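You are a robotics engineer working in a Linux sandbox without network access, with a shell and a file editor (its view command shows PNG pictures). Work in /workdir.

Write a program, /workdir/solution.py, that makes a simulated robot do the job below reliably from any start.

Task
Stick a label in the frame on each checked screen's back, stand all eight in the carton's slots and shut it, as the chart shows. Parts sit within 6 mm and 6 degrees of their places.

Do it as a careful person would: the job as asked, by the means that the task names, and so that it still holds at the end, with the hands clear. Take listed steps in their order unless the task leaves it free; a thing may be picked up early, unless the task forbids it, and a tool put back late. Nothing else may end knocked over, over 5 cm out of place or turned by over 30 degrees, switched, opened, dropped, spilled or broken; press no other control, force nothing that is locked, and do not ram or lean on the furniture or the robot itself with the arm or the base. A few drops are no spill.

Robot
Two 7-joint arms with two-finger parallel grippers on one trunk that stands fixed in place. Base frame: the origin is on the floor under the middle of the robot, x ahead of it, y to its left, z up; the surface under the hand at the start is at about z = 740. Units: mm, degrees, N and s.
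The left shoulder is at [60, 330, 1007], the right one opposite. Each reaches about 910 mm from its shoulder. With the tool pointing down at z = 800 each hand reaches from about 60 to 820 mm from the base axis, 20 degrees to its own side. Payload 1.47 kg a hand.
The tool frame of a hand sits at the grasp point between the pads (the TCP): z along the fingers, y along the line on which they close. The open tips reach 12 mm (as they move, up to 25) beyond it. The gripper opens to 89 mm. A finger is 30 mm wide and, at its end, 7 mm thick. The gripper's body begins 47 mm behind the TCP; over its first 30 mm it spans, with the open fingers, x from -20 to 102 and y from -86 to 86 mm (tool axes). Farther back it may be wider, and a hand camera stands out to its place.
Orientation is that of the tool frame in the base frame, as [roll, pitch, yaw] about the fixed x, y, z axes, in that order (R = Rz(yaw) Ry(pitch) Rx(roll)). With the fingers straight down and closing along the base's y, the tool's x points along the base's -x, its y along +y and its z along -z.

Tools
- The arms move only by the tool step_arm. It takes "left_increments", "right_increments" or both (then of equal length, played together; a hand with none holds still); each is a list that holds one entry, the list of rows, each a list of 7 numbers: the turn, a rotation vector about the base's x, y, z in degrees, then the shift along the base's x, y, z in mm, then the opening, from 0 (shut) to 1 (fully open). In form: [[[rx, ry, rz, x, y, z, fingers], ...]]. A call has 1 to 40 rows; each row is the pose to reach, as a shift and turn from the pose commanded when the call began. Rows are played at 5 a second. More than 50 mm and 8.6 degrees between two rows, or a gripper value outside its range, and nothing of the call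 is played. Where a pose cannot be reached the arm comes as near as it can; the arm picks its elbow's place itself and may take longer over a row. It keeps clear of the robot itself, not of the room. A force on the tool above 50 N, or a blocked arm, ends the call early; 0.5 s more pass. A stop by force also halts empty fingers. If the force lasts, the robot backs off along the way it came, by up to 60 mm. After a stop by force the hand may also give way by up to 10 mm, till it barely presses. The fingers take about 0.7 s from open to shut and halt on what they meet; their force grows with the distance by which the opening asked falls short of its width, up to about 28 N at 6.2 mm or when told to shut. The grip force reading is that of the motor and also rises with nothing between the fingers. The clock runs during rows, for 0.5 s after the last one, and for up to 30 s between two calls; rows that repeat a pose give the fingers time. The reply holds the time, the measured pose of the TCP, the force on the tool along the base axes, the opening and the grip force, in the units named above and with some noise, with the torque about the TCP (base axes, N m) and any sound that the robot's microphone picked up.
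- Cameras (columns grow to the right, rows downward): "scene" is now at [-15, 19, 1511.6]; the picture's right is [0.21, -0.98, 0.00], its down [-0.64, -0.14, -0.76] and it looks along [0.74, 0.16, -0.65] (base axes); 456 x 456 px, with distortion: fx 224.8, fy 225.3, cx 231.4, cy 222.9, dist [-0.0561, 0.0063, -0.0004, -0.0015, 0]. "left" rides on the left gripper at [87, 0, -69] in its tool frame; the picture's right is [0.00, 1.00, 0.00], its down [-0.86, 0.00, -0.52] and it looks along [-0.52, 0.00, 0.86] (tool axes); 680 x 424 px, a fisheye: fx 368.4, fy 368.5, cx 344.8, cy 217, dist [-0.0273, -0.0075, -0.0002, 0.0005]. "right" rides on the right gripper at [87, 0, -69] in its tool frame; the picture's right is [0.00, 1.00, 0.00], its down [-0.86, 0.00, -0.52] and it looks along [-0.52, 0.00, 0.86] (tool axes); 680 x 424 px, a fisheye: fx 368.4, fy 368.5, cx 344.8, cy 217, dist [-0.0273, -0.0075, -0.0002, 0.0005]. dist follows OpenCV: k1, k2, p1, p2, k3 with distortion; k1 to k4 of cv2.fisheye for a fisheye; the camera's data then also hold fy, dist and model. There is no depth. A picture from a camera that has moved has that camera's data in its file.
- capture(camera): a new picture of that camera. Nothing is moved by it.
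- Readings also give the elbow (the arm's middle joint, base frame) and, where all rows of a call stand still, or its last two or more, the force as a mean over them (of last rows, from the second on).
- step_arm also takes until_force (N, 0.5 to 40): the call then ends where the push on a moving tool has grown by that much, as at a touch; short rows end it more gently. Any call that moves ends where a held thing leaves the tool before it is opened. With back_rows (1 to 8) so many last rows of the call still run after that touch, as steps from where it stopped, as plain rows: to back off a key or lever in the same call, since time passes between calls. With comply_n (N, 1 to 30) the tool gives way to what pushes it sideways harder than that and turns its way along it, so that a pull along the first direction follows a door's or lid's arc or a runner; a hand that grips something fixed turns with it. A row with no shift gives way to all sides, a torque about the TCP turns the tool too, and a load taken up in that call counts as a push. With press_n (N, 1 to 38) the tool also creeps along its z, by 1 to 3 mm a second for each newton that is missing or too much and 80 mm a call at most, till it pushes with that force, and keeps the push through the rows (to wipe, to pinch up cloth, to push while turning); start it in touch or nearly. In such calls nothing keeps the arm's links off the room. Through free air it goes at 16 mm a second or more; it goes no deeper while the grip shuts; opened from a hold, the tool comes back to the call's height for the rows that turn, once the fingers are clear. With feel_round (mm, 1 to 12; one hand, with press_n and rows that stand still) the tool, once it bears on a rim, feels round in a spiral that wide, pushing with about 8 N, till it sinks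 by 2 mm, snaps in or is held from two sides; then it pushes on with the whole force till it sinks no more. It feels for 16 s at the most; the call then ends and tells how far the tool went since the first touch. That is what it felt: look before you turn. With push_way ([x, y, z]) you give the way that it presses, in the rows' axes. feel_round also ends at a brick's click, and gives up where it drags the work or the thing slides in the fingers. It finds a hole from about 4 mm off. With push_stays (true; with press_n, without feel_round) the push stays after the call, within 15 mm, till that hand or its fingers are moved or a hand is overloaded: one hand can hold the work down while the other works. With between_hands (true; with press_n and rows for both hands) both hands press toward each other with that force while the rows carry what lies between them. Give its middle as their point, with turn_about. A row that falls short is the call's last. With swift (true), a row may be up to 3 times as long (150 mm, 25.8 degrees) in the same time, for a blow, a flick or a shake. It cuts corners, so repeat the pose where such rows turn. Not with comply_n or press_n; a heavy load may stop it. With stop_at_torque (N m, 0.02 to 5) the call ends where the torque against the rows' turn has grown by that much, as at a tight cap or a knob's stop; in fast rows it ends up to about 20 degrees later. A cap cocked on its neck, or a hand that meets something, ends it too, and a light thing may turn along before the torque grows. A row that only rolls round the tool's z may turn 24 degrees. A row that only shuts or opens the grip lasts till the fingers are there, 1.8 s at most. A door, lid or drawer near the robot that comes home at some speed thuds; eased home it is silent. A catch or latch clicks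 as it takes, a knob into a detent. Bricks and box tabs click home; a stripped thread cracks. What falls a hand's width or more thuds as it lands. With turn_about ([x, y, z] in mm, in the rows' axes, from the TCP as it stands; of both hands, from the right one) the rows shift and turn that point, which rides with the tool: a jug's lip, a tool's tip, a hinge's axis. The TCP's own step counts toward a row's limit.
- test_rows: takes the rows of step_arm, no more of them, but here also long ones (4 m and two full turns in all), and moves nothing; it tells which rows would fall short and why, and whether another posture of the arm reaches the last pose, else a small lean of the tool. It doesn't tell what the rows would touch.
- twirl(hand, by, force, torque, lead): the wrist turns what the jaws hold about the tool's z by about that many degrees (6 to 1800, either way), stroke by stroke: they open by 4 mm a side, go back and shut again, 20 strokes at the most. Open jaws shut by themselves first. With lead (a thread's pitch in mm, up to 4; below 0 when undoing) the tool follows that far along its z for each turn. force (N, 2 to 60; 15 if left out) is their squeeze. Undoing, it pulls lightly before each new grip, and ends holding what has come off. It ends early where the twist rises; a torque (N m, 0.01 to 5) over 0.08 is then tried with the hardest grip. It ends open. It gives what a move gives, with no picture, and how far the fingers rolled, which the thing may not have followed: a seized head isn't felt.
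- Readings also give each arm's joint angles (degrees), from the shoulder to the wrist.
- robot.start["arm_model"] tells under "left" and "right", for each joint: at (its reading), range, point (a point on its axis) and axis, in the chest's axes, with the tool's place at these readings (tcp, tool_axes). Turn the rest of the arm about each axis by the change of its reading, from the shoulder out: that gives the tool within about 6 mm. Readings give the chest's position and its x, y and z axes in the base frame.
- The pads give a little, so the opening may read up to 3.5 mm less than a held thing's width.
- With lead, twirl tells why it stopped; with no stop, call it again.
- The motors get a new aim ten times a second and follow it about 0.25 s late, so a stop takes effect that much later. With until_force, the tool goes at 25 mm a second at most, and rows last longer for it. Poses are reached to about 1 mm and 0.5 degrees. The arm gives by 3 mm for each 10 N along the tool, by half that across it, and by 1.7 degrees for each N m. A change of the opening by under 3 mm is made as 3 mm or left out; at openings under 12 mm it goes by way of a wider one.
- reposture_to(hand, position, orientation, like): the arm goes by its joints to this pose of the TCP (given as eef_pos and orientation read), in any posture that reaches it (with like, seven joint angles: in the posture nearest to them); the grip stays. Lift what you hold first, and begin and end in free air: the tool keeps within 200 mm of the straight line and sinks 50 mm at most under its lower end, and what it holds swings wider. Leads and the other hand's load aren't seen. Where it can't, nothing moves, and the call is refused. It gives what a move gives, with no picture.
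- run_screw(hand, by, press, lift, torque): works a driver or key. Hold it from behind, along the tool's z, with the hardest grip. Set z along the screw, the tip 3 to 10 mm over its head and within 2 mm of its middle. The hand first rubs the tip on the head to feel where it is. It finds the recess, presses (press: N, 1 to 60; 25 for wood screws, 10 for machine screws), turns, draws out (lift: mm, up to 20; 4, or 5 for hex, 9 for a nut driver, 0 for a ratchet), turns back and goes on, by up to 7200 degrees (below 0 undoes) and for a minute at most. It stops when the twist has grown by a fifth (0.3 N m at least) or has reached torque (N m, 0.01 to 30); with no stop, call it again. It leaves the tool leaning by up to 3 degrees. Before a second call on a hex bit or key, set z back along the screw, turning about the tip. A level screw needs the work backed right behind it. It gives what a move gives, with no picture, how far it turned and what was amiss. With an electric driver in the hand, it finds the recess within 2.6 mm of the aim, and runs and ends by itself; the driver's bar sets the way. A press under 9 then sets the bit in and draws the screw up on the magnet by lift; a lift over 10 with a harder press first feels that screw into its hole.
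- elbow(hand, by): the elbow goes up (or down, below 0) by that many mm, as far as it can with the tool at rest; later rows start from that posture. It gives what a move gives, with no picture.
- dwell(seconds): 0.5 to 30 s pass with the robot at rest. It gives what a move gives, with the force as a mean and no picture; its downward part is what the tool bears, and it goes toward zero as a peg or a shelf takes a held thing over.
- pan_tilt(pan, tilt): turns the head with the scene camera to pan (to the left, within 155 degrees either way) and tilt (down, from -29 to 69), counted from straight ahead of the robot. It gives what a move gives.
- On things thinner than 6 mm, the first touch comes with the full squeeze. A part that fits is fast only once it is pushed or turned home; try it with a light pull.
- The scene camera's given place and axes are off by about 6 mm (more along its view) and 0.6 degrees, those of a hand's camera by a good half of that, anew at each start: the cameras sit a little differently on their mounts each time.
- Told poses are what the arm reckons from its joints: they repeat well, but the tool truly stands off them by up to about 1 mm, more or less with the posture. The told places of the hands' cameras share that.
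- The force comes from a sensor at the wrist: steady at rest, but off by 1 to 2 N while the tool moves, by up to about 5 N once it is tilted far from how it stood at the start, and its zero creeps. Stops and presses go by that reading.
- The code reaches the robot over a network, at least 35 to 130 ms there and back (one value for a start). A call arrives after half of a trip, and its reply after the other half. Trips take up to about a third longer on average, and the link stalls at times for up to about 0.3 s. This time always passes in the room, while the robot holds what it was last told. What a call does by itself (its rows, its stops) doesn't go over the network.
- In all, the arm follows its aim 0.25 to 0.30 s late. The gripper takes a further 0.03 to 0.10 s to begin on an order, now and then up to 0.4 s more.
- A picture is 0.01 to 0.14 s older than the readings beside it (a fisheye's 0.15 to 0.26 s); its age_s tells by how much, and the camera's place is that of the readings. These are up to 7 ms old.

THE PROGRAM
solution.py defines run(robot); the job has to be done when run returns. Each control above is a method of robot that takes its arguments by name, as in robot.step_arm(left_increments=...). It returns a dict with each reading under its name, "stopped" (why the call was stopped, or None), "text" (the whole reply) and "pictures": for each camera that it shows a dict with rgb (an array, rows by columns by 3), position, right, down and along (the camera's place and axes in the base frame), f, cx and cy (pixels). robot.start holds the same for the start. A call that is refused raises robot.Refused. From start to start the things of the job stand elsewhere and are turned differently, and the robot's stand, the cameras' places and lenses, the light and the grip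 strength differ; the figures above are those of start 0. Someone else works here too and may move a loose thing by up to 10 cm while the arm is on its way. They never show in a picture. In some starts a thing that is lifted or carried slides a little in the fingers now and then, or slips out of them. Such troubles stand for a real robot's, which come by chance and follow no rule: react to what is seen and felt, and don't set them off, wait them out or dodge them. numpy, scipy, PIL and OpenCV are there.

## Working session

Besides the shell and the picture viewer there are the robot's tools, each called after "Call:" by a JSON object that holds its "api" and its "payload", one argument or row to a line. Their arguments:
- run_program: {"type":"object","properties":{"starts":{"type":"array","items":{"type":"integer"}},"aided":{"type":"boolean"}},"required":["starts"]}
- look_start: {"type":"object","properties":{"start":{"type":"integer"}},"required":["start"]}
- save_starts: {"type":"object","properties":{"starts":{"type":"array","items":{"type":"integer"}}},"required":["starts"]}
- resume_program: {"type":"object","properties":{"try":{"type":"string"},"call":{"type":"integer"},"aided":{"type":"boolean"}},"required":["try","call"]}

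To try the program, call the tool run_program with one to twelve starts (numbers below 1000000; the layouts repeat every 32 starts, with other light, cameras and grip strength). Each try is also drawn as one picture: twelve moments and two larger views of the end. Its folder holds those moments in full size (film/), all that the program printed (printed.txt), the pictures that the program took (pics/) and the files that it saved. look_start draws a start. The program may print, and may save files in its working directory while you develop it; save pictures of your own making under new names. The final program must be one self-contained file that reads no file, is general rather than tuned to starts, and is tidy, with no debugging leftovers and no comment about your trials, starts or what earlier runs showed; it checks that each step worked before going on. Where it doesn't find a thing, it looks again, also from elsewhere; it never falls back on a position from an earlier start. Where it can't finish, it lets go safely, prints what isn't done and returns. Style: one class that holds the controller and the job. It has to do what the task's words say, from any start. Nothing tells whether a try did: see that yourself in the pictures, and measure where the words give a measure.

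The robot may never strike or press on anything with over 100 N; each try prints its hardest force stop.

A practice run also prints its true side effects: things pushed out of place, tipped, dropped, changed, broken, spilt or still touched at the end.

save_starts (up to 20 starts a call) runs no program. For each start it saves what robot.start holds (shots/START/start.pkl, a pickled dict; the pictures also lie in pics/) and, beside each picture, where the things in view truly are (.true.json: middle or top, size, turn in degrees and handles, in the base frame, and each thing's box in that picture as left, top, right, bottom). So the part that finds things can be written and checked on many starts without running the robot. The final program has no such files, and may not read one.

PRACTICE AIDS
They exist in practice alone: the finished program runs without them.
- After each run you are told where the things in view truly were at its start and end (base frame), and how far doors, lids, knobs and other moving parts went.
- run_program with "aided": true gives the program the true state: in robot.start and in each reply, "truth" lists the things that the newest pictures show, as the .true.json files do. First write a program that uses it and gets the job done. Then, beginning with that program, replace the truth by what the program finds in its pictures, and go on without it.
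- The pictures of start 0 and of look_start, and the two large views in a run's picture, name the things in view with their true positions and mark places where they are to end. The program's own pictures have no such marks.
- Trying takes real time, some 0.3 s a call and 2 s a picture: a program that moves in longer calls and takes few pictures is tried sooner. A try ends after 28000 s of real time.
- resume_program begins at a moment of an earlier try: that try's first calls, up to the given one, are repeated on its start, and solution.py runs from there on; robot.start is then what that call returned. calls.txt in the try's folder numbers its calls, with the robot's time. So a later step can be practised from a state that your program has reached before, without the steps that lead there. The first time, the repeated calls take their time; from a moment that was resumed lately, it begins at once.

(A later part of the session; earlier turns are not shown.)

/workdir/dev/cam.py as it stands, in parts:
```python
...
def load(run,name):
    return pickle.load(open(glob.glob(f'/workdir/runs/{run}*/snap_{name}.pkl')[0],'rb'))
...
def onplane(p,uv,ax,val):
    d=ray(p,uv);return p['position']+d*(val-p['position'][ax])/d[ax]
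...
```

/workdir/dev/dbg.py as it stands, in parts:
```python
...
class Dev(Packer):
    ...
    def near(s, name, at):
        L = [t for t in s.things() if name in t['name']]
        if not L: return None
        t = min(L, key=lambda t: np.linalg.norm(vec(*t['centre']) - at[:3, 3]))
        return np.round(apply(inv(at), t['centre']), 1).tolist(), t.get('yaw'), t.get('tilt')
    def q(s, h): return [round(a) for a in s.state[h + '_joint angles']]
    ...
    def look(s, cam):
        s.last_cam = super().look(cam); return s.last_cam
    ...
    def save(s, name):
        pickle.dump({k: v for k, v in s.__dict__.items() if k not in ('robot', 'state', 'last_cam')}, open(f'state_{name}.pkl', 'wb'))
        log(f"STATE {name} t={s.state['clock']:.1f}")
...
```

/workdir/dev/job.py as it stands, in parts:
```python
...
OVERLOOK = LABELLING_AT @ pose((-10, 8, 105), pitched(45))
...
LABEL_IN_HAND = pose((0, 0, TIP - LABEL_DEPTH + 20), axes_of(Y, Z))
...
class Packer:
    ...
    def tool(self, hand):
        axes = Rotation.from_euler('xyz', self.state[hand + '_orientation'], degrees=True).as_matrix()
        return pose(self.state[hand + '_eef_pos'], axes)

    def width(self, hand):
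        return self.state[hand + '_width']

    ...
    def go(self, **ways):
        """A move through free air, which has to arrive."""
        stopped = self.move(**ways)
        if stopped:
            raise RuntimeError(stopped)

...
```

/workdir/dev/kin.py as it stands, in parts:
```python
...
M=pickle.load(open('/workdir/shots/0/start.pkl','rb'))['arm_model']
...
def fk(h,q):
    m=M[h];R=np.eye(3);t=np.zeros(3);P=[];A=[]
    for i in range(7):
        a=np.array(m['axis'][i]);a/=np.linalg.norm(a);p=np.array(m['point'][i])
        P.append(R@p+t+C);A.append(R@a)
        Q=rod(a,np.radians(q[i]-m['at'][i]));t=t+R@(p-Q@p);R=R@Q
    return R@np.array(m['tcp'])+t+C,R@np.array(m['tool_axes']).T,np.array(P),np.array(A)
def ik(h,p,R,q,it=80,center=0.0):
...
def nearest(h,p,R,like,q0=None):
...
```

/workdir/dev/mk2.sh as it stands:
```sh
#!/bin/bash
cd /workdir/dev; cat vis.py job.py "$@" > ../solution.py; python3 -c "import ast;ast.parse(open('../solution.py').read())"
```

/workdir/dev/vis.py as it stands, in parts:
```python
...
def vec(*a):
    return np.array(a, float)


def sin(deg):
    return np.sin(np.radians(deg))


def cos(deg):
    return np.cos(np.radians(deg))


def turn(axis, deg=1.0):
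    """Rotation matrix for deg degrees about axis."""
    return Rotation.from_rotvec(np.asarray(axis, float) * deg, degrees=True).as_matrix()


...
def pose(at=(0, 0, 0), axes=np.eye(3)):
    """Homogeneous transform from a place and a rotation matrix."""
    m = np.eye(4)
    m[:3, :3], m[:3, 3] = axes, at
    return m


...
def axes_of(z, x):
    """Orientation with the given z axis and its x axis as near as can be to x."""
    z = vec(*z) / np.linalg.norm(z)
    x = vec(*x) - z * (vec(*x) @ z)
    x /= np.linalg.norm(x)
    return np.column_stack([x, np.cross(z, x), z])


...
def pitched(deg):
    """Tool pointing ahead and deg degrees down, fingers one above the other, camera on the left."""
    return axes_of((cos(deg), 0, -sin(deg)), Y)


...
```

Call:
{"api": "resume_program", "payload": {
  "try": "076_start36",
  "call": 419,
  "aided": true
}}

```text
start 36: the program ran to its end; ended at 664 s after 7 calls; force stops 0; side effects: lcd label is still touched; lcd is still touched; picture: runs/094_start36/film.png
truly, at the start (base frame, mm): checked screen middle [405.0, 230.0, 783.0], turned 0.0 degrees; stock label middle [487.0, -228.0, 815.0], turned -90.0 degrees; checked screen middle [435.0, 230.0, 783.0], turned 0.0 degrees; stock label middle [487.0, -260.0, 815.0], turned -90.0 degrees; checked screen middle [465.0, 230.0, 783.0], turned 0.0 degrees; stock label middle [487.0, -292.0, 815.0], turned -90.0 degrees; checked screen middle [495.0, 230.0, 783.0], turned 0.0 degrees; stock label middle [487.0, -324.0, 815.0], turned -90.0 degrees; checked screen middle [525.0, 230.0, 783.0], turned 0.0 degrees; stock label middle [487.0, -356.0, 815.0], turned -90.0 degrees; checked screen middle [555.0, 230.0, 783.0], turned 0.0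 degrees; stock label middle [487.0, -388.0, 815.0], turned -90.0 degrees; checked screen middle [585.0, 230.0, 783.0], turned 0.0 degrees; stock label middle [487.0, -420.0, 815.0], turned -90.0 degrees; checked screen middle [615.0, 230.0, 783.0], turned 0.0 degrees; stock label middle [487.0, -452.0, 815.0], turned -90.0 degrees
truly, at the end (base frame, mm): checked screen middle [611.0, -49.0, 781.0], turned -180.0 degrees; stock label middle [487.0, -228.0, 815.0], turned -90.0 degrees; checked screen middle [596.0, -48.0, 781.0], turned -180.0 degrees; stock label middle [437.0, -58.0, 1000.0], turned -86.0 degrees; checked screen middle [581.0, -48.0, 781.0], turned -178.0 degrees; stock label middle [534.0, -47.0, 790.0], turned 90.0 degrees; checked screen middle [566.0, -48.0, 781.0], turned -180.0 degrees; stock label middle [550.0, -49.0, 789.0], turned 148.0 degrees; checked screen middle [551.0, -49.0, 781.0], turned -180.0 degrees; checked screen middle [535.0, -47.0, 781.0], turned -178.0 degrees; checked screen middle [584.0, 230.0, 884.0], turned -175.0 degrees; checked screen middle [615.0, 230.0, 783.0], turned 0.0 degrees; slotted screen carton left dust flap middle [555.0, 55.0, 837.0], turned to 142.2 degrees (shut 0.0, open 150.0); slotted screen carton right dust flap middle [555.0, -152.0, 837.0], turned to 142.1 degrees (shut 0.0, open 150.0); slotted screen carton lid middle [669.0, -49.0, 876.0], turned to 130.5 degrees (shut 0.0, open 175.0); slotted screen carton tuck flap middle [707.0, -49.0, 936.0], turned to 18.2 degrees (shut 4.0, open 90.0)
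truly, parts that move: slotted screen carton left dust flap turns from 0 (shut) to 150 (open) degrees: 142.2 at the start, 142.2 to 142.2 on the way, 142.2 at the end; slotted screen carton right dust flap turns from 0 (shut) to 150 (open) degrees: 142.1 at the start, 142.1 to 142.1 on the way, 142.1 at the end; slotted screen carton lid turns from 0 (shut) to 175 (open) degrees: 130.5 at the start, 130.5 to 130.5 on the way, 130.5 at the end; slotted screen carton tuck flap turns from 4 (shut) to 90 (open) degrees: 18.2 at the start, 18.2 to 18.2 on the way, 18.2 at the end
start: t=657.4 at [466.5, -259.1, 945.1] w0.5 t0 y-90.0 inhand [70.6, 31.7, -77.2] q[82, -75, -64, 160, -104, 68, -15]
there: t=661.4 at [419.8, -59.9, 1034.9] w0.5 t90 y90.0 inhand [218.3, 11.2, -91.5] q[119, -49, -52, 140, -83, 80, 7]
open: t=662.6 at [419.8, -59.9, 1034.8] w24.0 t90 y90.0 inhand [218.2, 11.2, -91.5] q[119, -49, -52, 140, -83, 80, 7]
open: t=664.2 at [419.8, -59.9, 1034.8] w24.0 t44 y-87.0 inhand [0.8, 1.7, -12.3] q[119, -49, -52, 140, -83, 80, 7]
```

```bash
cd /workdir/dev; cat > x16.py <<'EOF'
class Exp(Dev):
    def st(s, tag):
        s.look('left'); usual = s.tool('right') @ LABEL_IN_HAND
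        c, yaw, t = s.near('label', usual)
        if np.linalg.norm(c) > 60:
            s.look('right'); c, yaw, t = s.near('label', usual)
        print(f"{tag}: t={s.state['clock']:.1f} at {s.state['right_eef_pos']} w{s.width('right')} t{t} y{yaw} inhand {c} q{s.q('right')}")
    def work(self):
        self.opening = {'left': 0, 'right': 0}
        self.go(right=[OVERLOOK], mm=45, rest=2); self.st('there')
        self.go(right=[24], rest=1); self.st('open')
        self.go(right=[24], rest=4); self.st('open')
def run(robot):
    Exp(robot).work()
EOF
./mk2.sh dbg.py x16.py; grep -n "repost right" ../runs/075_start8/log.txt | head -4;  grep -n "reposture" ../runs/075_start8/calls.txt | head -4; grep -n "repost right" ../runs/089_start77/log.txt | head -4;  grep -n "reposture" ../runs/089_start77/calls.txt | head -6
```

```text
13:t=7.7 pick_label/pick_label repost right err [-0.2 0.5 0 0.2 0 0] [51, -74, -71, 159, -98, 45, -43]
27:t=31.2 present repost right err [0 0.1 0.1 -0.1 0 0.1] [112, -42, -48, 140, -79, 72, 6]
93:t=123.3 pick_label/pick_label repost right err [-0.2 -0.2 -0.2 0.1 0.1 -0.2] [55, -72, -69, 161, -99, 47, -37]
107:t=145.4 present repost right err [-0.5 0.1 0.1 0 0 0] [111, -42, -48, 140, -78, 72, 6]
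7:7 7.7 s reposture_to
14:14 19.3 s reposture_to
21:21 31.2 s reposture_to
80:80 123.3 s reposture_to
13:t=10.0 pick_label/pick_label repost right err [-0.2 -0.4 0.3 -0.1 0 0] [75, -69, -80, 141, -104, 46, -38]
27:t=38.3 present repost right err [-1.4 0.6 0.7 0 0.1 -0.1] [111, -42, -48, 140, -79, 72, 6]
83:t=120.7 pick_label/pick_label repost right err [-0.4 -0.4 -0.3 0.3 0 0.2] [78, -67, -79, 142, -105, 48, -32]
97:t=143.1 present repost right err [1.2 -1.3 -0.9 0.2 0.1 0.2] [112, -42, -48, 140, -78, 72, 6]
7:7 10.0 s reposture_to
14:14 26.2 s reposture_to
21:21 38.3 s reposture_to
70:70 120.7 s reposture_to
77:77 132.2 s reposture_to
84:84 143.1 s reposture_to
```

Call:
{"api": "resume_program", "payload": {
  "try": "076_start36",
  "call": 419,
  "aided": true
}}

```text
start 36: the program ran to its end; ended at 662 s after 9 calls; force stops 0; side effects: lcd is still touched; picture: runs/095_start36/film.png
truly, at the start (base frame, mm): checked screen middle [405.0, 230.0, 783.0], turned 0.0 degrees; stock label middle [487.0, -228.0, 815.0], turned -90.0 degrees; checked screen middle [435.0, 230.0, 783.0], turned 0.0 degrees; stock label middle [487.0, -260.0, 815.0], turned -90.0 degrees; checked screen middle [465.0, 230.0, 783.0], turned 0.0 degrees; stock label middle [487.0, -292.0, 815.0], turned -90.0 degrees; checked screen middle [495.0, 230.0, 783.0], turned 0.0 degrees; stock label middle [487.0, -324.0, 815.0], turned -90.0 degrees; checked screen middle [525.0, 230.0, 783.0], turned 0.0 degrees; stock label middle [487.0, -356.0, 815.0], turned -90.0 degrees; checked screen middle [555.0, 230.0, 783.0], turned 0.0 degrees; stock label middle [487.0, -388.0, 815.0], turned -90.0 degrees; checked screen middle [585.0, 230.0, 783.0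], turned 0.0 degrees; stock label middle [487.0, -420.0, 815.0], turned -90.0 degrees; checked screen middle [615.0, 230.0, 783.0], turned 0.0 degrees; stock label middle [487.0, -452.0, 815.0], turned -90.0 degrees
truly, at the end (base frame, mm): checked screen middle [611.0, -49.0, 781.0], turned -180.0 degrees; stock label middle [487.0, -228.0, 815.0], turned -90.0 degrees; checked screen middle [596.0, -48.0, 781.0], turned -180.0 degrees; stock label middle [442.0, -32.0, 740.0], turned -180.0 degrees; checked screen middle [581.0, -48.0, 781.0], turned -178.0 degrees; stock label middle [534.0, -47.0, 790.0], turned 90.0 degrees; checked screen middle [566.0, -48.0, 781.0], turned -180.0 degrees; stock label middle [550.0, -49.0, 789.0], turned 148.0 degrees; checked screen middle [551.0, -49.0, 781.0], turned -180.0 degrees; checked screen middle [535.0, -47.0, 781.0], turned -178.0 degrees; checked screen middle [584.0, 230.0, 884.0], turned -175.0 degrees; stock label middle [595.0, -50.0, 788.0], turned 175.0 degrees; checked screen middle [615.0, 230.0, 783.0], turned 0.0 degrees; stock label middle [610.0, -51.0, 790.0], turned 178.0 degrees; slotted screen carton left dust flap middle [555.0, 55.0, 837.0], turned to 142.2 degrees (shut 0.0, open 150.0); slotted screen carton right dust flap middle [555.0, -152.0, 837.0], turned to 142.1 degrees (shut 0.0, open 150.0)
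truly, parts that move: slotted screen carton left dust flap turns from 0 (shut) to 150 (open) degrees: 142.2 at the start, 142.2 to 142.2 on the way, 142.2 at the end; slotted screen carton right dust flap turns from 0 (shut) to 150 (open) degrees: 142.1 at the start, 142.1 to 142.1 on the way, 142.1 at the end; slotted screen carton lid turns from 0 (shut) to 175 (open) degrees: 130.5 at the start, 130.5 to 130.5 on the way, 130.5 at the end; slotted screen carton tuck flap turns from 4 (shut) to 90 (open) degrees: 18.2 at the start, 18.2 to 18.2 on the way, 18.2 at the end
there: t=659.3 at [420.0, -59.6, 1035.4] w0.5 t90 y90.0 inhand [218.3, 12.4, -92.5] q[120, -48, -52, 139, -83, 80, 7]
!! t=661 k=0   ['heard: thud'] w 2.9 24.0 at [[420.0, -59.8, 1035.3]]
open: t=660.6 at [420.0, -59.8, 1035.3] w24.0 t90 y90.0 inhand [218.4, 12.6, -92.0] q[120, -48, -52, 139, -83, 80, 7]
open: t=662.3 at [420.0, -59.8, 1035.3] w24.0 t90 y90.0 inhand [218.4, 12.6, -92.0] q[120, -48, -52, 139, -83, 80, 7]
```

```bash
cd /workdir/dev; cat > x16.py <<'EOF'
class Exp(Dev):
    def st(s, tag):
        s.go(right=[pose((0, 0, 0.01)) @ s.aim['right']])
        usual = s.tool('right') @ LABEL_IN_HAND
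        for cam in ('scene', 'right', 'left'):
            s.look(cam); r = s.near('label', usual)
            if r and np.linalg.norm(r[0]) < 40: break
        print(f"{tag}: t={s.state['clock']:.1f} w{s.width('right')} {cam} {r}")
    def work(self):
        self.opening = {'left': 0, 'right': 0}
        A = self.aim['right']
        for n in range(4):
            self.go(right=[OVERLOOK, A] * 4, mm=45); self.go(right=[OVERLOOK, A] * 4, mm=45, rest=2)
            self.go(right=[24], rest=1); self.st('open')
            self.go(right=[0], rest=1)
def run(robot):
    Exp(robot).work()
EOF
./mk2.sh dbg.py x16.py
```

```text
(no output)
```

Call:
{"api": "resume_program", "payload": {
  "try": "075_start8",
  "call": 20,
  "aided": true
}}

```text
start 8: the program ran to its end; ended at 168 s after 32 calls; force stops 0; side effects: lcd is still touched; lcd label is still touched; picture: runs/096_start8/film.png
truly, at the start (base frame, mm): checked screen middle [405.0, 280.0, 783.0], turned 0.0 degrees; stock label middle [487.0, -178.0, 815.0], turned -90.0 degrees; checked screen middle [435.0, 280.0, 783.0], turned 0.0 degrees; stock label middle [487.0, -210.0, 815.0], turned -90.0 degrees; checked screen middle [465.0, 280.0, 783.0], turned 0.0 degrees; stock label middle [487.0, -242.0, 815.0], turned -90.0 degrees; checked screen middle [495.0, 280.0, 783.0], turned 0.0 degrees; stock label middle [487.0, -274.0, 815.0], turned -90.0 degrees; checked screen middle [525.0, 280.0, 783.0], turned 0.0 degrees; stock label middle [487.0, -306.0, 815.0], turned -90.0 degrees; checked screen middle [555.0, 280.0, 783.0], turned 0.0 degrees; stock label middle [487.0, -338.0, 815.0], turned -90.0 degrees; checked screen middle [585.0, 280.0, 783.0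], turned 0.0 degrees; stock label middle [487.0, -370.0, 815.0], turned -90.0 degrees; checked screen middle [615.0, 280.0, 783.0], turned 0.0 degrees; stock label middle [487.0, -402.0, 815.0], turned -90.0 degrees
truly, at the end (base frame, mm): checked screen middle [405.0, 280.0, 883.0], turned -163.0 degrees; stock label middle [487.0, -178.0, 815.0], turned -90.0 degrees; checked screen middle [435.0, 280.0, 783.0], turned 0.0 degrees; stock label middle [487.0, -210.0, 815.0], turned -90.0 degrees; checked screen middle [465.0, 280.0, 783.0], turned 0.0 degrees; stock label middle [487.0, -242.0, 815.0], turned -90.0 degrees; checked screen middle [495.0, 280.0, 783.0], turned 0.0 degrees; stock label middle [487.0, -274.0, 815.0], turned -90.0 degrees; checked screen middle [525.0, 280.0, 783.0], turned 0.0 degrees; stock label middle [487.0, -306.0, 815.0], turned -90.0 degrees; checked screen middle [555.0, 280.0, 783.0], turned 0.0 degrees; stock label middle [487.0, -338.0, 815.0], turned -90.0 degrees; checked screen middle [585.0, 280.0, 783.0], turned 0.0 degrees; stock label middle [487.0, -370.0, 815.0], turned -90.0 degrees; checked screen middle [615.0, 280.0, 783.0], turned 0.0 degrees; stock label middle [494.0, -395.0, 918.0], turned -78.0 degrees
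open: t=61.3 w24.1 scene ([0.8, -1.1, -11.8], -86.0, 44)
open: t=96.7 w24.1 scene ([1.8, 1.1, -11.8], -83.0, 45)
open: t=131.6 w24.1 scene ([2.4, 3.7, -11.6], -79.0, 44)
open: t=166.8 w24.1 scene ([2.0, 5.3, -11.4], -77.0, 44)
```

```bash
cd /workdir/dev; ls ../shots; python3 - <<'EOF'
import json,glob,numpy as np
from kin import *
np.set_printoptions(precision=0,suppress=True,linewidth=200)
for s in sorted(glob.glob('/workdir/shots/*'),key=lambda s:int(s.split('/')[-1])):
    L=[];S=[]
    for f in glob.glob(s+'/pics/*.true.json'):
        d=json.load(open(f)); T=d['things'] if isinstance(d,dict) else d
        L+=[t['centre'] for t in T if 'label' in t['name']]; S+=[t['centre'] for t in T if 'checked' in t['name']]
    S=np.array(S); print(s.split('/')[-1], 'mat', (S[:,0].min()+7, np.median(S[:,1])-280) if len(S) else None,end='; ')
print()
for h in M:
    x,R,P,A=fk(h,np.zeros(7)); print(h,M[h]['range'],'\ntcp',x,'\n',P.tolist().__repr__()[:0],np.c_[P,A*10])
EOF
```

```text
0
1
10
11
12
13
14
15
2
3
4
5
6
7
8
9
0 mat (np.float64(462.0), np.float64(150.0)); 1 mat (np.float64(362.0), np.float64(150.0)); 2 mat (np.float64(412.0), np.float64(50.0)); 3 mat (np.float64(462.0), np.float64(100.0)); 4 mat (np.float64(412.0), np.float64(-50.0)); 5 mat (np.float64(512.0), np.float64(150.0)); 6 mat (np.float64(412.0), np.float64(50.0)); 7 mat (np.float64(412.0), np.float64(100.0)); 8 mat (np.float64(412.0), np.float64(0.0)); 9 mat (np.float64(462.0), np.float64(50.0)); 10 mat (np.float64(412.0), np.float64(50.0)); 11 mat (np.float64(462.0), np.float64(100.0)); 12 mat (np.float64(362.0), np.float64(100.0)); 13 mat (np.float64(512.0), np.float64(0.0)); 14 mat (np.float64(412.0), np.float64(150.0)); 15 mat (np.float64(462.0), np.float64(50.0)); 
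left [[-175.0, 175.0], [-116.0, 118.0], [-175.0, 175.0], [-3.0, 181.0], [-175.0, 175.0], [-95.0, 178.0], [-175.0, 175.0]] 
tcp [ -41.  330. 1890.] 
  [[  60.  330. 1007.    0.    0.  -10.]
 [  60.  330. 1007.    0.   10.    0.]
 [  60.  330. 1300.    0.    0.  -10.]
 [ 113.  330. 1300.    0.   10.    0.]
 [  35.  330. 1643.   -0.    0.  -10.]
 [  35.  330. 1643.    0.   10.    0.]
 [ -41.  330. 1740.   -0.    0.  -10.]]
right [[-175.0, 175.0], [-116.0, 118.0], [-175.0, 175.0], [-3.0, 181.0], [-175.0, 175.0], [-95.0, 178.0], [-175.0, 175.0]] 
tcp [ -41. -330. 1889.] 
  [[  60. -330. 1007.    0.    0.   10.]
 [  60. -330. 1007.   -0.   10.    0.]
 [  60. -330. 1300.    0.    0.   10.]
 [ 112. -330. 1300.   -0.   10.    0.]
 [  35. -330. 1642.    0.   -0.   10.]
 [  35. -330. 1642.   -0.   10.    0.]
 [ -41. -330. 1739.    0.   -0.   10.]]
```

```bash
cd /workdir/dev; cp job.py job_v8.py; cp vis.py vis_v8.py; cp dbg.py dbg_v8.py; cat kinb.py | head -60; python3 - <<'EOF'
import json,numpy as np
from cam import *
p=json.load(open('/workdir/shots/4/pics/000_scene.json')); print({k:v for k,v in p.items()})
EOF
python3 -c "
from PIL import Image
a=[Image.open(f'/workdir/shots/{s}/pics/000_scene.png').convert('RGB') for s in (4,12,13)]
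W=Image.new('RGB',(1368,456))
for i,m in enumerate(a): W.paste(m.point(lambda v:255*(v/255)**.7),(456*i,0))
W.save('/workdir/pics/m1.png')"
```

```text
def rod(a, t):
    K = np.array([[0, -a[2], a[1]], [a[2], 0, -a[0]], [-a[1], a[0], 0]]); return np.eye(3) + np.sin(t) * K + (1 - np.cos(t)) * K @ K
def fk(M, h, q):
    m = M[h]; R = np.eye(3); t = np.zeros(3); P = []; A = []; C = V(0, 0, 1007)
    for i in range(7):
        a = np.array(m['axis'][i]); a /= np.linalg.norm(a); p = np.array(m['point'][i])
        P.append(R @ p + t + C); A.append(R @ a)
        Q = rod(a, np.radians(q[i] - m['at'][i])); t = t + R @ (p - Q @ p); R = R @ Q
    return R @ np.array(m['tcp']) + t + C, R @ np.array(m['tool_axes']).T, np.array(P), np.array(A)
def ik7(M, h, p, R, q, it=60):
    q = np.array(q, float)
    for _ in range(it):
        x, Q, P, A = fk(M, h, q)
        e = np.r_[p - x, 200 * Rot.from_matrix(R @ Q.T).as_rotvec()]
        if np.linalg.norm(e) < .05: break
        J = np.r_[np.cross(A, x - P).T, 200 * A.T][:, :6]
        dq = J.T @ np.linalg.solve(J @ J.T + 25 * np.eye(6), e)
        dq *= min(1, .3 / np.abs(dq).max())
        q[:6] += np.degrees(dq)
    return q, np.linalg.norm(e)
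def repost(c, h, p, R, like):
    t = c.last['clock']
    try:
        c.last = c.r.reposture_to(hand=h, position=[float(a) for a in p], orientation=[float(a) for a in Rot.from_matrix(R).as_euler('xyz', degrees=True)], like=[float(a) for a in like])
    except c.r.Refused as e:
        print('REFUSED', e); return False
    c.sync(h)
    print('repost', h, np.round(like), '->', np.round(c.last[h + '_joint angles']), f"{c.last['clock'] - t:.1f}s", np.round(c.pose(h)[0] - p, 1), heard(c))
    return True
def RB(b): return frame((cd(b), 0, -sd(b)), (0, 1, 0))
RL = rot('z', 90) @ DOWN
RL2 = frame((0, -1, 0), (1, 0, 0))
{'position': [-26.5, -7.5, 1491.4], 'right': [-0.0978, -0.9952, 0.0], 'down': [-0.8111, 0.0797, -0.5794], 'along': [0.5767, -0.0567, -0.815], 'f': 224.4, 'cx': 231.4, 'cy': 222.9, 'fy': 225.0, 'dist': [-0.0561, 0.0063, -0.0004, -0.0015, 0], 'model': 'radial', 'age_s': 0.051}
```

View /workdir/pics/m1.png

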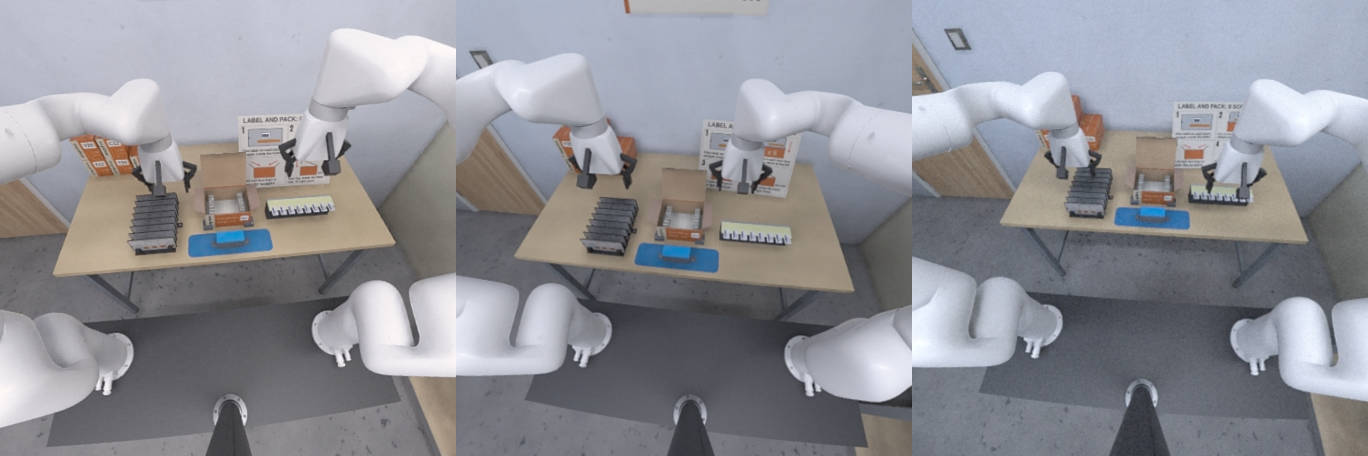

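```bash
cd /workdir/dev; cat > k9.py <<'EOF'
import json,numpy as np
from cam import onplane
from kin import *
exec(open('vis.py').read())
np.set_printoptions(precision=0,suppress=True,linewidth=200)
p=json.load(open('/workdir/shots/4/pics/000_scene.json')); p['position']=np.array(p['position'])
print([onplane(p,uv,2,740) for uv in ((230,411),(230,297),(213,411),(247,411),(112,358),(334,332))])
def seg(a,b,c,d):
    t=np.linspace(0,1,12)[:,None]; return np.linalg.norm((a+(b-a)*t)[:,None]-(c+(d-c)*t)[None],axis=2).min()
def clear(h,q):
    x,R,P,A=fk(h,q); s=1 if h=='left' else -1
    W=P[5]; E=P[3]; F=x-150*R[:,2]; O=P[6]-97*R[:,2]
    links=[((E+W)/2,W,45),(W,O,48),(O,F,42),(F,x-60*R[:,2],50)]
    obs=[(vec(60,330,740),vec(60,330,1040),68),(vec(60,-330,740),vec(60,-330,1040),68),(vec(-70,0,740),vec(-70,0,1450),25)]
    c=min(seg(a,b,u,v)-r-r2 for a,b,r in links for u,v,r2 in obs)
    c=min(c,min(seg(a,b,P[1],P[2])-r-55 for a,b,r in links[1:]))
    return c,min(W[2],O[2])-48-740,E
def family(h,p,R,n=60,seed=0):
    rg=np.array(M[h]['range']); rs=np.random.RandomState(seed); out=[]
    for i in range(n):
        q,e=ik(h,p,R,rs.uniform(rg[:,0]*.8,rg[:,1]*.8),60)
        if e<.1 and np.min(np.minimum(q-rg[:,0],rg[:,1]-q))>5: out.append(q)
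    return out
if __name__=='__main__':
  for mat in ((362,150),(362,0),(412,-50),(512,150),(512,-50)):
    for a in (0,30):
        w=vec(cos(a)*cos(8),sin(a)*cos(8),-sin(8)); R=axes_of(w,(-sin(a),cos(a),0))
        tip=vec(mat[0]-30,mat[1]+20,792); out=family('left',tip-22.8*w,R)
        out=[(clear('left',q),q) for q in out]; out=[o for o in out if o[0][0]>5 and o[0][1]>5 and o[0][2][2]>900]
        out.sort(key=lambda o:o[1][0]); print(mat,a,len(out))
        for (c,z,E),q in out[::max(1,len(out)//5)]: print('   ',q,f'c{c:.0f} z{z:.0f}',E)
EOF
python3 k9.py
```

```text
[array([-100.,    3.,  740.]), array([204., -26., 740.]), array([-96.,  47., 740.]), array([-105.,  -42.,  740.]), array([ 54., 338., 740.]), array([  60., -338.,  740.])]
(362, 150) 0 6
    [-147.  -34. -137.  168. -106.  107.  -83.] c44 z42 [ 203.  194. 1230.]
    [-14. -61. 122. 169. -70.  27. -85.] c44 z42 [-191.  222. 1126.]
    [  54.   27.   26.  168. -101.   96.  -80.] c44 z42 [ 143.  176. 1248.]
    [  61.   25.   20.  168. -100.   93.  -80.] c44 z42 [ 126.  172. 1251.]
    [ 76.  24.   8. 168. -98.  86. -79.] c44 z42 [  93.  167. 1254.]
    [111.  26. -22. 167. -93.  73. -78.] c44 z42 [  18.  163. 1250.]
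(362, 150) 30 9
    [-144.  -38. -138.  146.  -80.  107.  -89.] c103 z42 [ 211.  176. 1212.]
    [ -46.  -42.  132.  150.  -49.   57. -108.] c64 z42 [ -66.  143. 1201.]
    [ -23.  -66.  122.  154.  -15.   41. -134.] c63 z42 [-179.  179. 1101.]
    [ -15.  -78.  123.  154.    8.   41. -151.] c74 z42 [-211.  212. 1038.]
    [ -11.  -85.  124.  154.   19.   42. -160.] c80 z42 [-221.  232. 1005.]
    [ 40.  36.  38. 146. -78. 104. -89.] c103 z42 [ 197.  172. 1219.]
    [ 81.  28.  -0. 148. -69.  83. -94.] c103 z42 [  89.  148. 1240.]
    [ 89.  28.  -8. 148. -67.  80. -95.] c103 z42 [  70.  145. 1240.]
    [ 113.   32.  -30.  149.  -60.   70. -100.] c89 z42 [   8.  140. 1230.]
(362, 0) 0 11
    [-169.  -77. -115.  150. -138.  143. -120.] c66 z42 [ 336.  230. 1053.]
    [-133.  -37. -142.  145. -102.  103.  -98.] c66 z42 [ 180.  155. 1216.]
    [-40. -45. 130. 145. -76.  50. -99.] c41 z42 [ -91.  150. 1190.]
    [ -11.  -86.  119.  152.   -5.   16. -147.] c66 z42 [-221.  231. 1001.]
    [  45.   38.   40.  145. -103.  104.  -99.] c66 z42 [ 186.  156. 1213.]
    [ 162.   73.  -64.  150.  -42.   23. -120.] c48 z42 [-198.  195. 1069.]
(362, 0) 30 11
    [-159.  -94. -104.  121. -123.  161. -112.] c104 z42 [315. 180. 973.]
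    [-157.  -88. -107.  119. -114.  155. -107.] c104 z42 [ 312.  171. 1002.]
    [-130.  -49. -142.  118.  -80.  114. -102.] c104 z42 [ 196.  118. 1166.]
    [ -55.  -51.  139.  123.  -42.   68. -122.] c22 z42 [ -55.  103. 1161.]
    [  56.   46.   31.  118.  -76.  109. -103.] c104 z42 [ 174.  114. 1177.]
    [ 116.   46.  -33.  122.  -48.   73. -118.] c38 z42 [ -22.  100. 1177.]
(412, -50) 0 9
    [-135.  -40. -146.  136. -110.   99. -106.] c116 z42 [ 196.  154. 1205.]
    [-131.  -38. -150.  136. -108.   96. -105.] c116 z42 [ 181.  149. 1210.]
    [ -54.  -47.  133.  135.  -83.   50. -101.] c50 z42 [ -50.  113. 1179.]
    [ -28.  -83.  113.  140.  -35.   15. -129.] c26 z42 [-175.  148. 1021.]
    [ -23.  -93.  116.  142.    0.   12. -155.] c43 z42 [-188.  171.  967.]
    [  11.   72.   63.  140. -141.  131. -126.] c116 z42 [ 331.  229. 1076.]
    [  38.   43.   41.  136. -113.  104. -107.] c116 z42 [ 219.  162. 1195.]
    [ 117.   42.  -38.  135.  -87.   58. -101.] c66 z42 [ -14.  114. 1198.]
    [ 149.   79.  -67.  139.  -46.   19. -121.] c23 z42 [-165.  139. 1045.]
(412, -50) 30 14
    [-157.  -93. -105.  110. -135.  153. -127.] c74 z42 [310. 171. 980.]
    [-153.  -81. -113.  108. -117.  144. -117.] c74 z42 [ 298.  153. 1035.]
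    [-122.  -50. -154.  107.  -81.  107. -111.] c74 z42 [ 178.  102. 1157.]
    [ -66.  -56.  141.  110.  -45.   69. -126.] c62 z42 [ -17.   75. 1139.]
    [ -45.  -79.  118.  113.  -11.   56. -149.] c7 z42 [-115.   91. 1038.]
    [  50.   54.   36.  106.  -87.  113. -111.] c74 z42 [ 206.  110. 1144.]
    [  65.   48.   18.  107.  -77.  101. -112.] c74 z42 [ 154.   96. 1165.]
(512, 150) 0 7
    [ -52.  -77.  118.  149. -126.   27.  -43.] c101 z42 [ -83.   72. 1049.]
    [  -8.   35.   42.  160. -150.  100. -106.] c86 z42 [ 262.  322. 1226.]
    [  11.   28.   28.  159. -143.   93.  -97.] c88 z42 [ 231.  271. 1243.]
    [  15.   27.   25.  159. -142.   92.  -96.] c88 z42 [ 225.  263. 1245.]
    [  81.   31.  -32.  156. -130.   71.  -78.] c99 z42 [ 115.  148. 1237.]
    [  92.   35.  -40.  155. -128.   66.  -74.] c103 z42 [  85.  127. 1223.]
    [121.  94. -43. 157.  48. -43. 170.] c43 z28 [-58.  63. 947.]
(512, 150) 30 11
    [-162.  -39. -144.  138. -104.  102. -103.] c156 z42 [ 258.  232. 1207.]
    [ -44.  -95.  119.  145.   16.   18. -165.] c88 z42 [-118.   97.  955.]
    [   8.   45.   46.  139. -109.  110. -105.] c156 z42 [ 286.  260. 1188.]
    [  52.   32.    3.  138.  -94.   83. -100.] c157 z42 [ 181.  170. 1227.]
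    [  99.   43.  -43.  138.  -79.   55. -102.] c158 z42 [  60.   98. 1194.]
    [ 162.  -79. -114.  143. -143.  140. -127.] c143 z42 [ 352.  374. 1043.]
(512, -50) 0 9
    [-146.  -41. -150.  130. -123.   91. -111.] c181 z42 [ 233.  182. 1199.]
    [-64. -57. 126. 127. -94.  38. -96.] c108 z42 [ -17.   75. 1139.]
    [-60. -63. 121. 127. -90.  32. -95.] c95 z42 [ -39.   71. 1115.]
    [ -50.  -83.  109.  128.  -72.   11. -101.] c73 z42 [ -92.   75. 1024.]
    [ -42. -101.  113.  135.    8.   -1. -163.] c72 z42 [-119.  105.  929.]
    [  18.   49.   46.  132. -132.  102. -118.] c179 z42 [ 283.  218. 1170.]
    [  50.   37.   15.  129. -117.   83. -107.] c183 z42 [ 191.  156. 1210.]
    [107.  49. -45. 127. -99.  48. -97.] c128 z42 [  21.   84. 1170.]
    [ 138.  101.  -67.  136.    5.   -1. -161.] c72 z42 [-119.  105.  930.]
(512, -50) 30 16
    [-166.  -92. -107.  106. -148.  143. -139.] c137 z42 [331. 209. 983.]
    [-137.  -55. -149.  101.  -96.  106. -118.] c137 z42 [ 236.  128. 1137.]
    [ -53.  -97.  109.  107.    8.   46. -166.] c76 z42 [-73.  68. 957.]
    [  31.   64.   48.  102. -109.  119. -120.] c137 z42 [ 279.  153. 1104.]
    [  57.   51.   14.  101.  -86.   95. -118.] c137 z42 [ 190.  106. 1153.]
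    [ 103.   60.  -42.  104.  -51.   62. -129.] c136 z42 [  33.   55. 1118.]
```

```bash
cd /workdir/dev; cat > k10.py <<'EOF'
from k9 import *
mats=((362,150),(362,0),(412,-50),(412,50),(512,150),(512,-50))
for mat in mats:
    R=turn(Z,90)@pitched(30); tip=vec(mat[0]-13,mat[1]+18,806)
    print(mat,'right')
    out=family('right',tip-22.8*R[:,2],R,40); out=[(clear('right',q),q) for q in out]; out=[o for o in out if o[0][0]>5 and o[0][1]>25 and o[0][2][2]>900]
    out.sort(key=lambda o:o[1][0])
    for (c,z,E),q in out[::max(1,len(out)//6)]: print('   ',q,f'c{c:.0f} z{z:.0f}',E)
    R=axes_of(-Z,Y)
    for like in ((10,10,-10,120,0,60,85),(55,35,22,140,-50,95,-20)):
        q,e=nearest('left',vec(mat[0]-13,mat[1]+55,815),R,like); print('  pin',q,e)
EOF
python3 k10.py | tail -n +2
```

```text
(362, 150) right
    [-164.  -43. -158.  129.  -59.  -42.  -89.] c186 z87 [ 280. -245. 1188.]
    [-120.  -45.  155.  124.  -57.  -66.  -66.] c201 z93 [ 200. -133. 1180.]
    [ -6.  42.  60. 124. 123.  14.  93.] c194 z153 [ 278. -306. 1209.]
    [  7.  46.  32. 131. -57. -37. -97.] c182 z87 [ 296. -274. 1179.]
    [ 26.  41.  12. 128. -60. -48. -83.] c190 z87 [ 264. -219. 1193.]
    [ 81.  25. -33. 131. 123.  51. 126.] c171 z153 [ 114. -173. 1254.]
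    [ 164.  -62. -117.  139.  -12.  -23. -153.] c157 z122 [ 333. -358. 1122.]
  pin [ 19. -13.   5. 159.   2.  34. 112.] 4.7278470961381043e-07
  pin [  98.  -55.  -79.  154.  -64.   64. -175.] 88.46128922568634
(362, 0) right
    [-164.   -9. -166.  149.  105.   49.  114.] c110 z153 [ 149. -291. 1288.]
    [-129.  -44.  145.  140.  -69.  -81.  -79.] c153 z88 [ 229. -166. 1189.]
    [ -47.   61.   55.  149.  -75.  -14. -114.] c128 z92 [ 275. -498. 1125.]
    [-34.  21.  65. 148. 102.  34. 110.] c115 z153 [ 191. -361. 1273.]
    [-15.  40.  28. 144. -81. -43. -94.] c141 z87 [ 282. -366. 1202.]
    [ -6.  37.  19. 143. -79. -49. -92.] c142 z87 [ 278. -334. 1210.]
    [ 35.   9.  -5. 149. 106.  52. 115.] c110 z153 [ 141. -278. 1289.]
    [ 134.  -67. -114.  130. -165.  -10.  -17.] c183 z133 [ 288. -497. 1101.]
  pin [ 33.   2.  11. 143.  -1.  35. 134.] 9.721868763091185e-08
  pin [  29.    2.   15.  143.   -1.   35. -175.] 176.97382214882398
(412, -50) right
    [-138.  -48.  143.  132.  -78.  -84.  -77.] c180 z89 [ 264. -190. 1172.]
    [ -70.   83.   67.  147.  -65.   16. -136.] c129 z107 [ 207. -588. 1024.]
    [ -47.   63.   58.  123. -152.  -23.  -33.] c204 z116 [ 280. -499. 1116.]
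    [ -31.   47.   35.  131. -108.  -37.  -73.] c182 z90 [ 285. -428. 1176.]
    [ 12.  12.   6. 145.  93.  54. 117.] c125 z153 [ 169. -302. 1283.]
    [ 60.  16. -43. 145.  97.  66. 118.] c125 z153 [ 150. -244. 1278.]
  pin [ 39.  13.   5. 128.  -2.  39. 135.] 7.831699548132755e-07
  pin [ -29.   61.   85.  122.  -67.   71. -175.] 25.485241653478933
(412, 50) right
    [-164.  -19. -162.  136.  104.   44.  118.] c155 z153 [ 191. -276. 1269.]
    [-132.  -46.  150.  125.  -69.  -75.  -69.] c198 z91 [ 242. -165. 1176.]
    [-38.  82.  87. 128.  95. -23.  89.] c190 z153 [ 321. -467. 1045.]
    [-27.  38.  65. 134.  95.  19. 112.] c162 z153 [ 258. -378. 1224.]
    [-17.  50.  38. 129. -89. -32. -82.] c189 z88 [ 308. -374. 1165.]
    [ 16.  19.  18. 136. 104.  44. 118.] c155 z153 [ 191. -276. 1269.]
    [ 69.  22. -37. 137. 110.  60. 123.] c152 z153 [ 142. -204. 1264.]
    [ 148.  -66. -123.  120. -134.  -14.  -45.] c214 z106 [ 319. -442. 1102.]
  pin [ 28.   3.   5. 141.  -1.  35. 124.] 1.6576614657918266e-07
  pin [  16.    4.   18.  141.   -2.   35. -175.] 209.56646121986213
(512, 150) right
    [-164.  -39. -154.  106.   90.   32.  133.] c243 z153 [ 267. -248. 1205.]
    [-151.  -36. -170.  106.   96.   40.  133.] c242 z153 [ 245. -219. 1212.]
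    [-121.  -75.  125.   80.  -54.  -83.  -31.] c224 z119 [ 245. -102. 1053.]
    [ -26.   91.   72.  108.  -71.   15. -118.] c239 z95 [ 345. -412.  988.]
    [-11.  59.  62. 110.  54.   7. 147.] c237 z153 [ 327. -337. 1139.]
    [   2.   66.   38.   80. -130.  -31.  -28.] c256 z122 [ 343. -288. 1088.]
    [ 19.  38.  22. 106.  91.  34. 133.] c243 z153 [ 261. -240. 1207.]
    [ 41.  36.  -5. 107. 101.  47. 134.] c241 z153 [ 225. -192. 1213.]
    [ 161.  -71. -115.  115.   -5.    1. -166.] c228 z137 [ 344. -377. 1084.]
  pin [ 20.  11.  -4. 131.   1.  38. 105.] 6.02031742289936e-07
  pin [ -60.   69.   89.  125.  -73.   78. -175.] 112.78010283079749
(512, -50) right
    [-149.  -56.  147.  104.  -83.  -82.  -61.] c228 z95 [ 304. -217. 1134.]
    [ -63.   94.   75.  128.  -60.   30. -141.] c182 z112 [ 237. -567.  971.]
    [-43. 100.  94. 102. 120. -47.  44.] c244 z153 [ 308. -489.  962.]
    [-30.  34.  47. 127.  69.  38. 130.] c184 z153 [ 246. -391. 1231.]
    [  7.  24.   7. 126.  83.  55. 125.] c186 z153 [ 227. -303. 1252.]
    [ 49.  30. -39. 126.  95.  73. 125.] c187 z153 [ 205. -214. 1240.]
    [ 145.  -70. -121.   96. -168.  -35.  -13.] c249 z138 [ 318. -458. 1082.]
  pin [ 38.  25.  -1. 110.   1.  45. 126.] 1.677850181160046e-06
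  pin [ -22.   60.   76.  105.  -63.   71. -175.] 72.83680595099206
```

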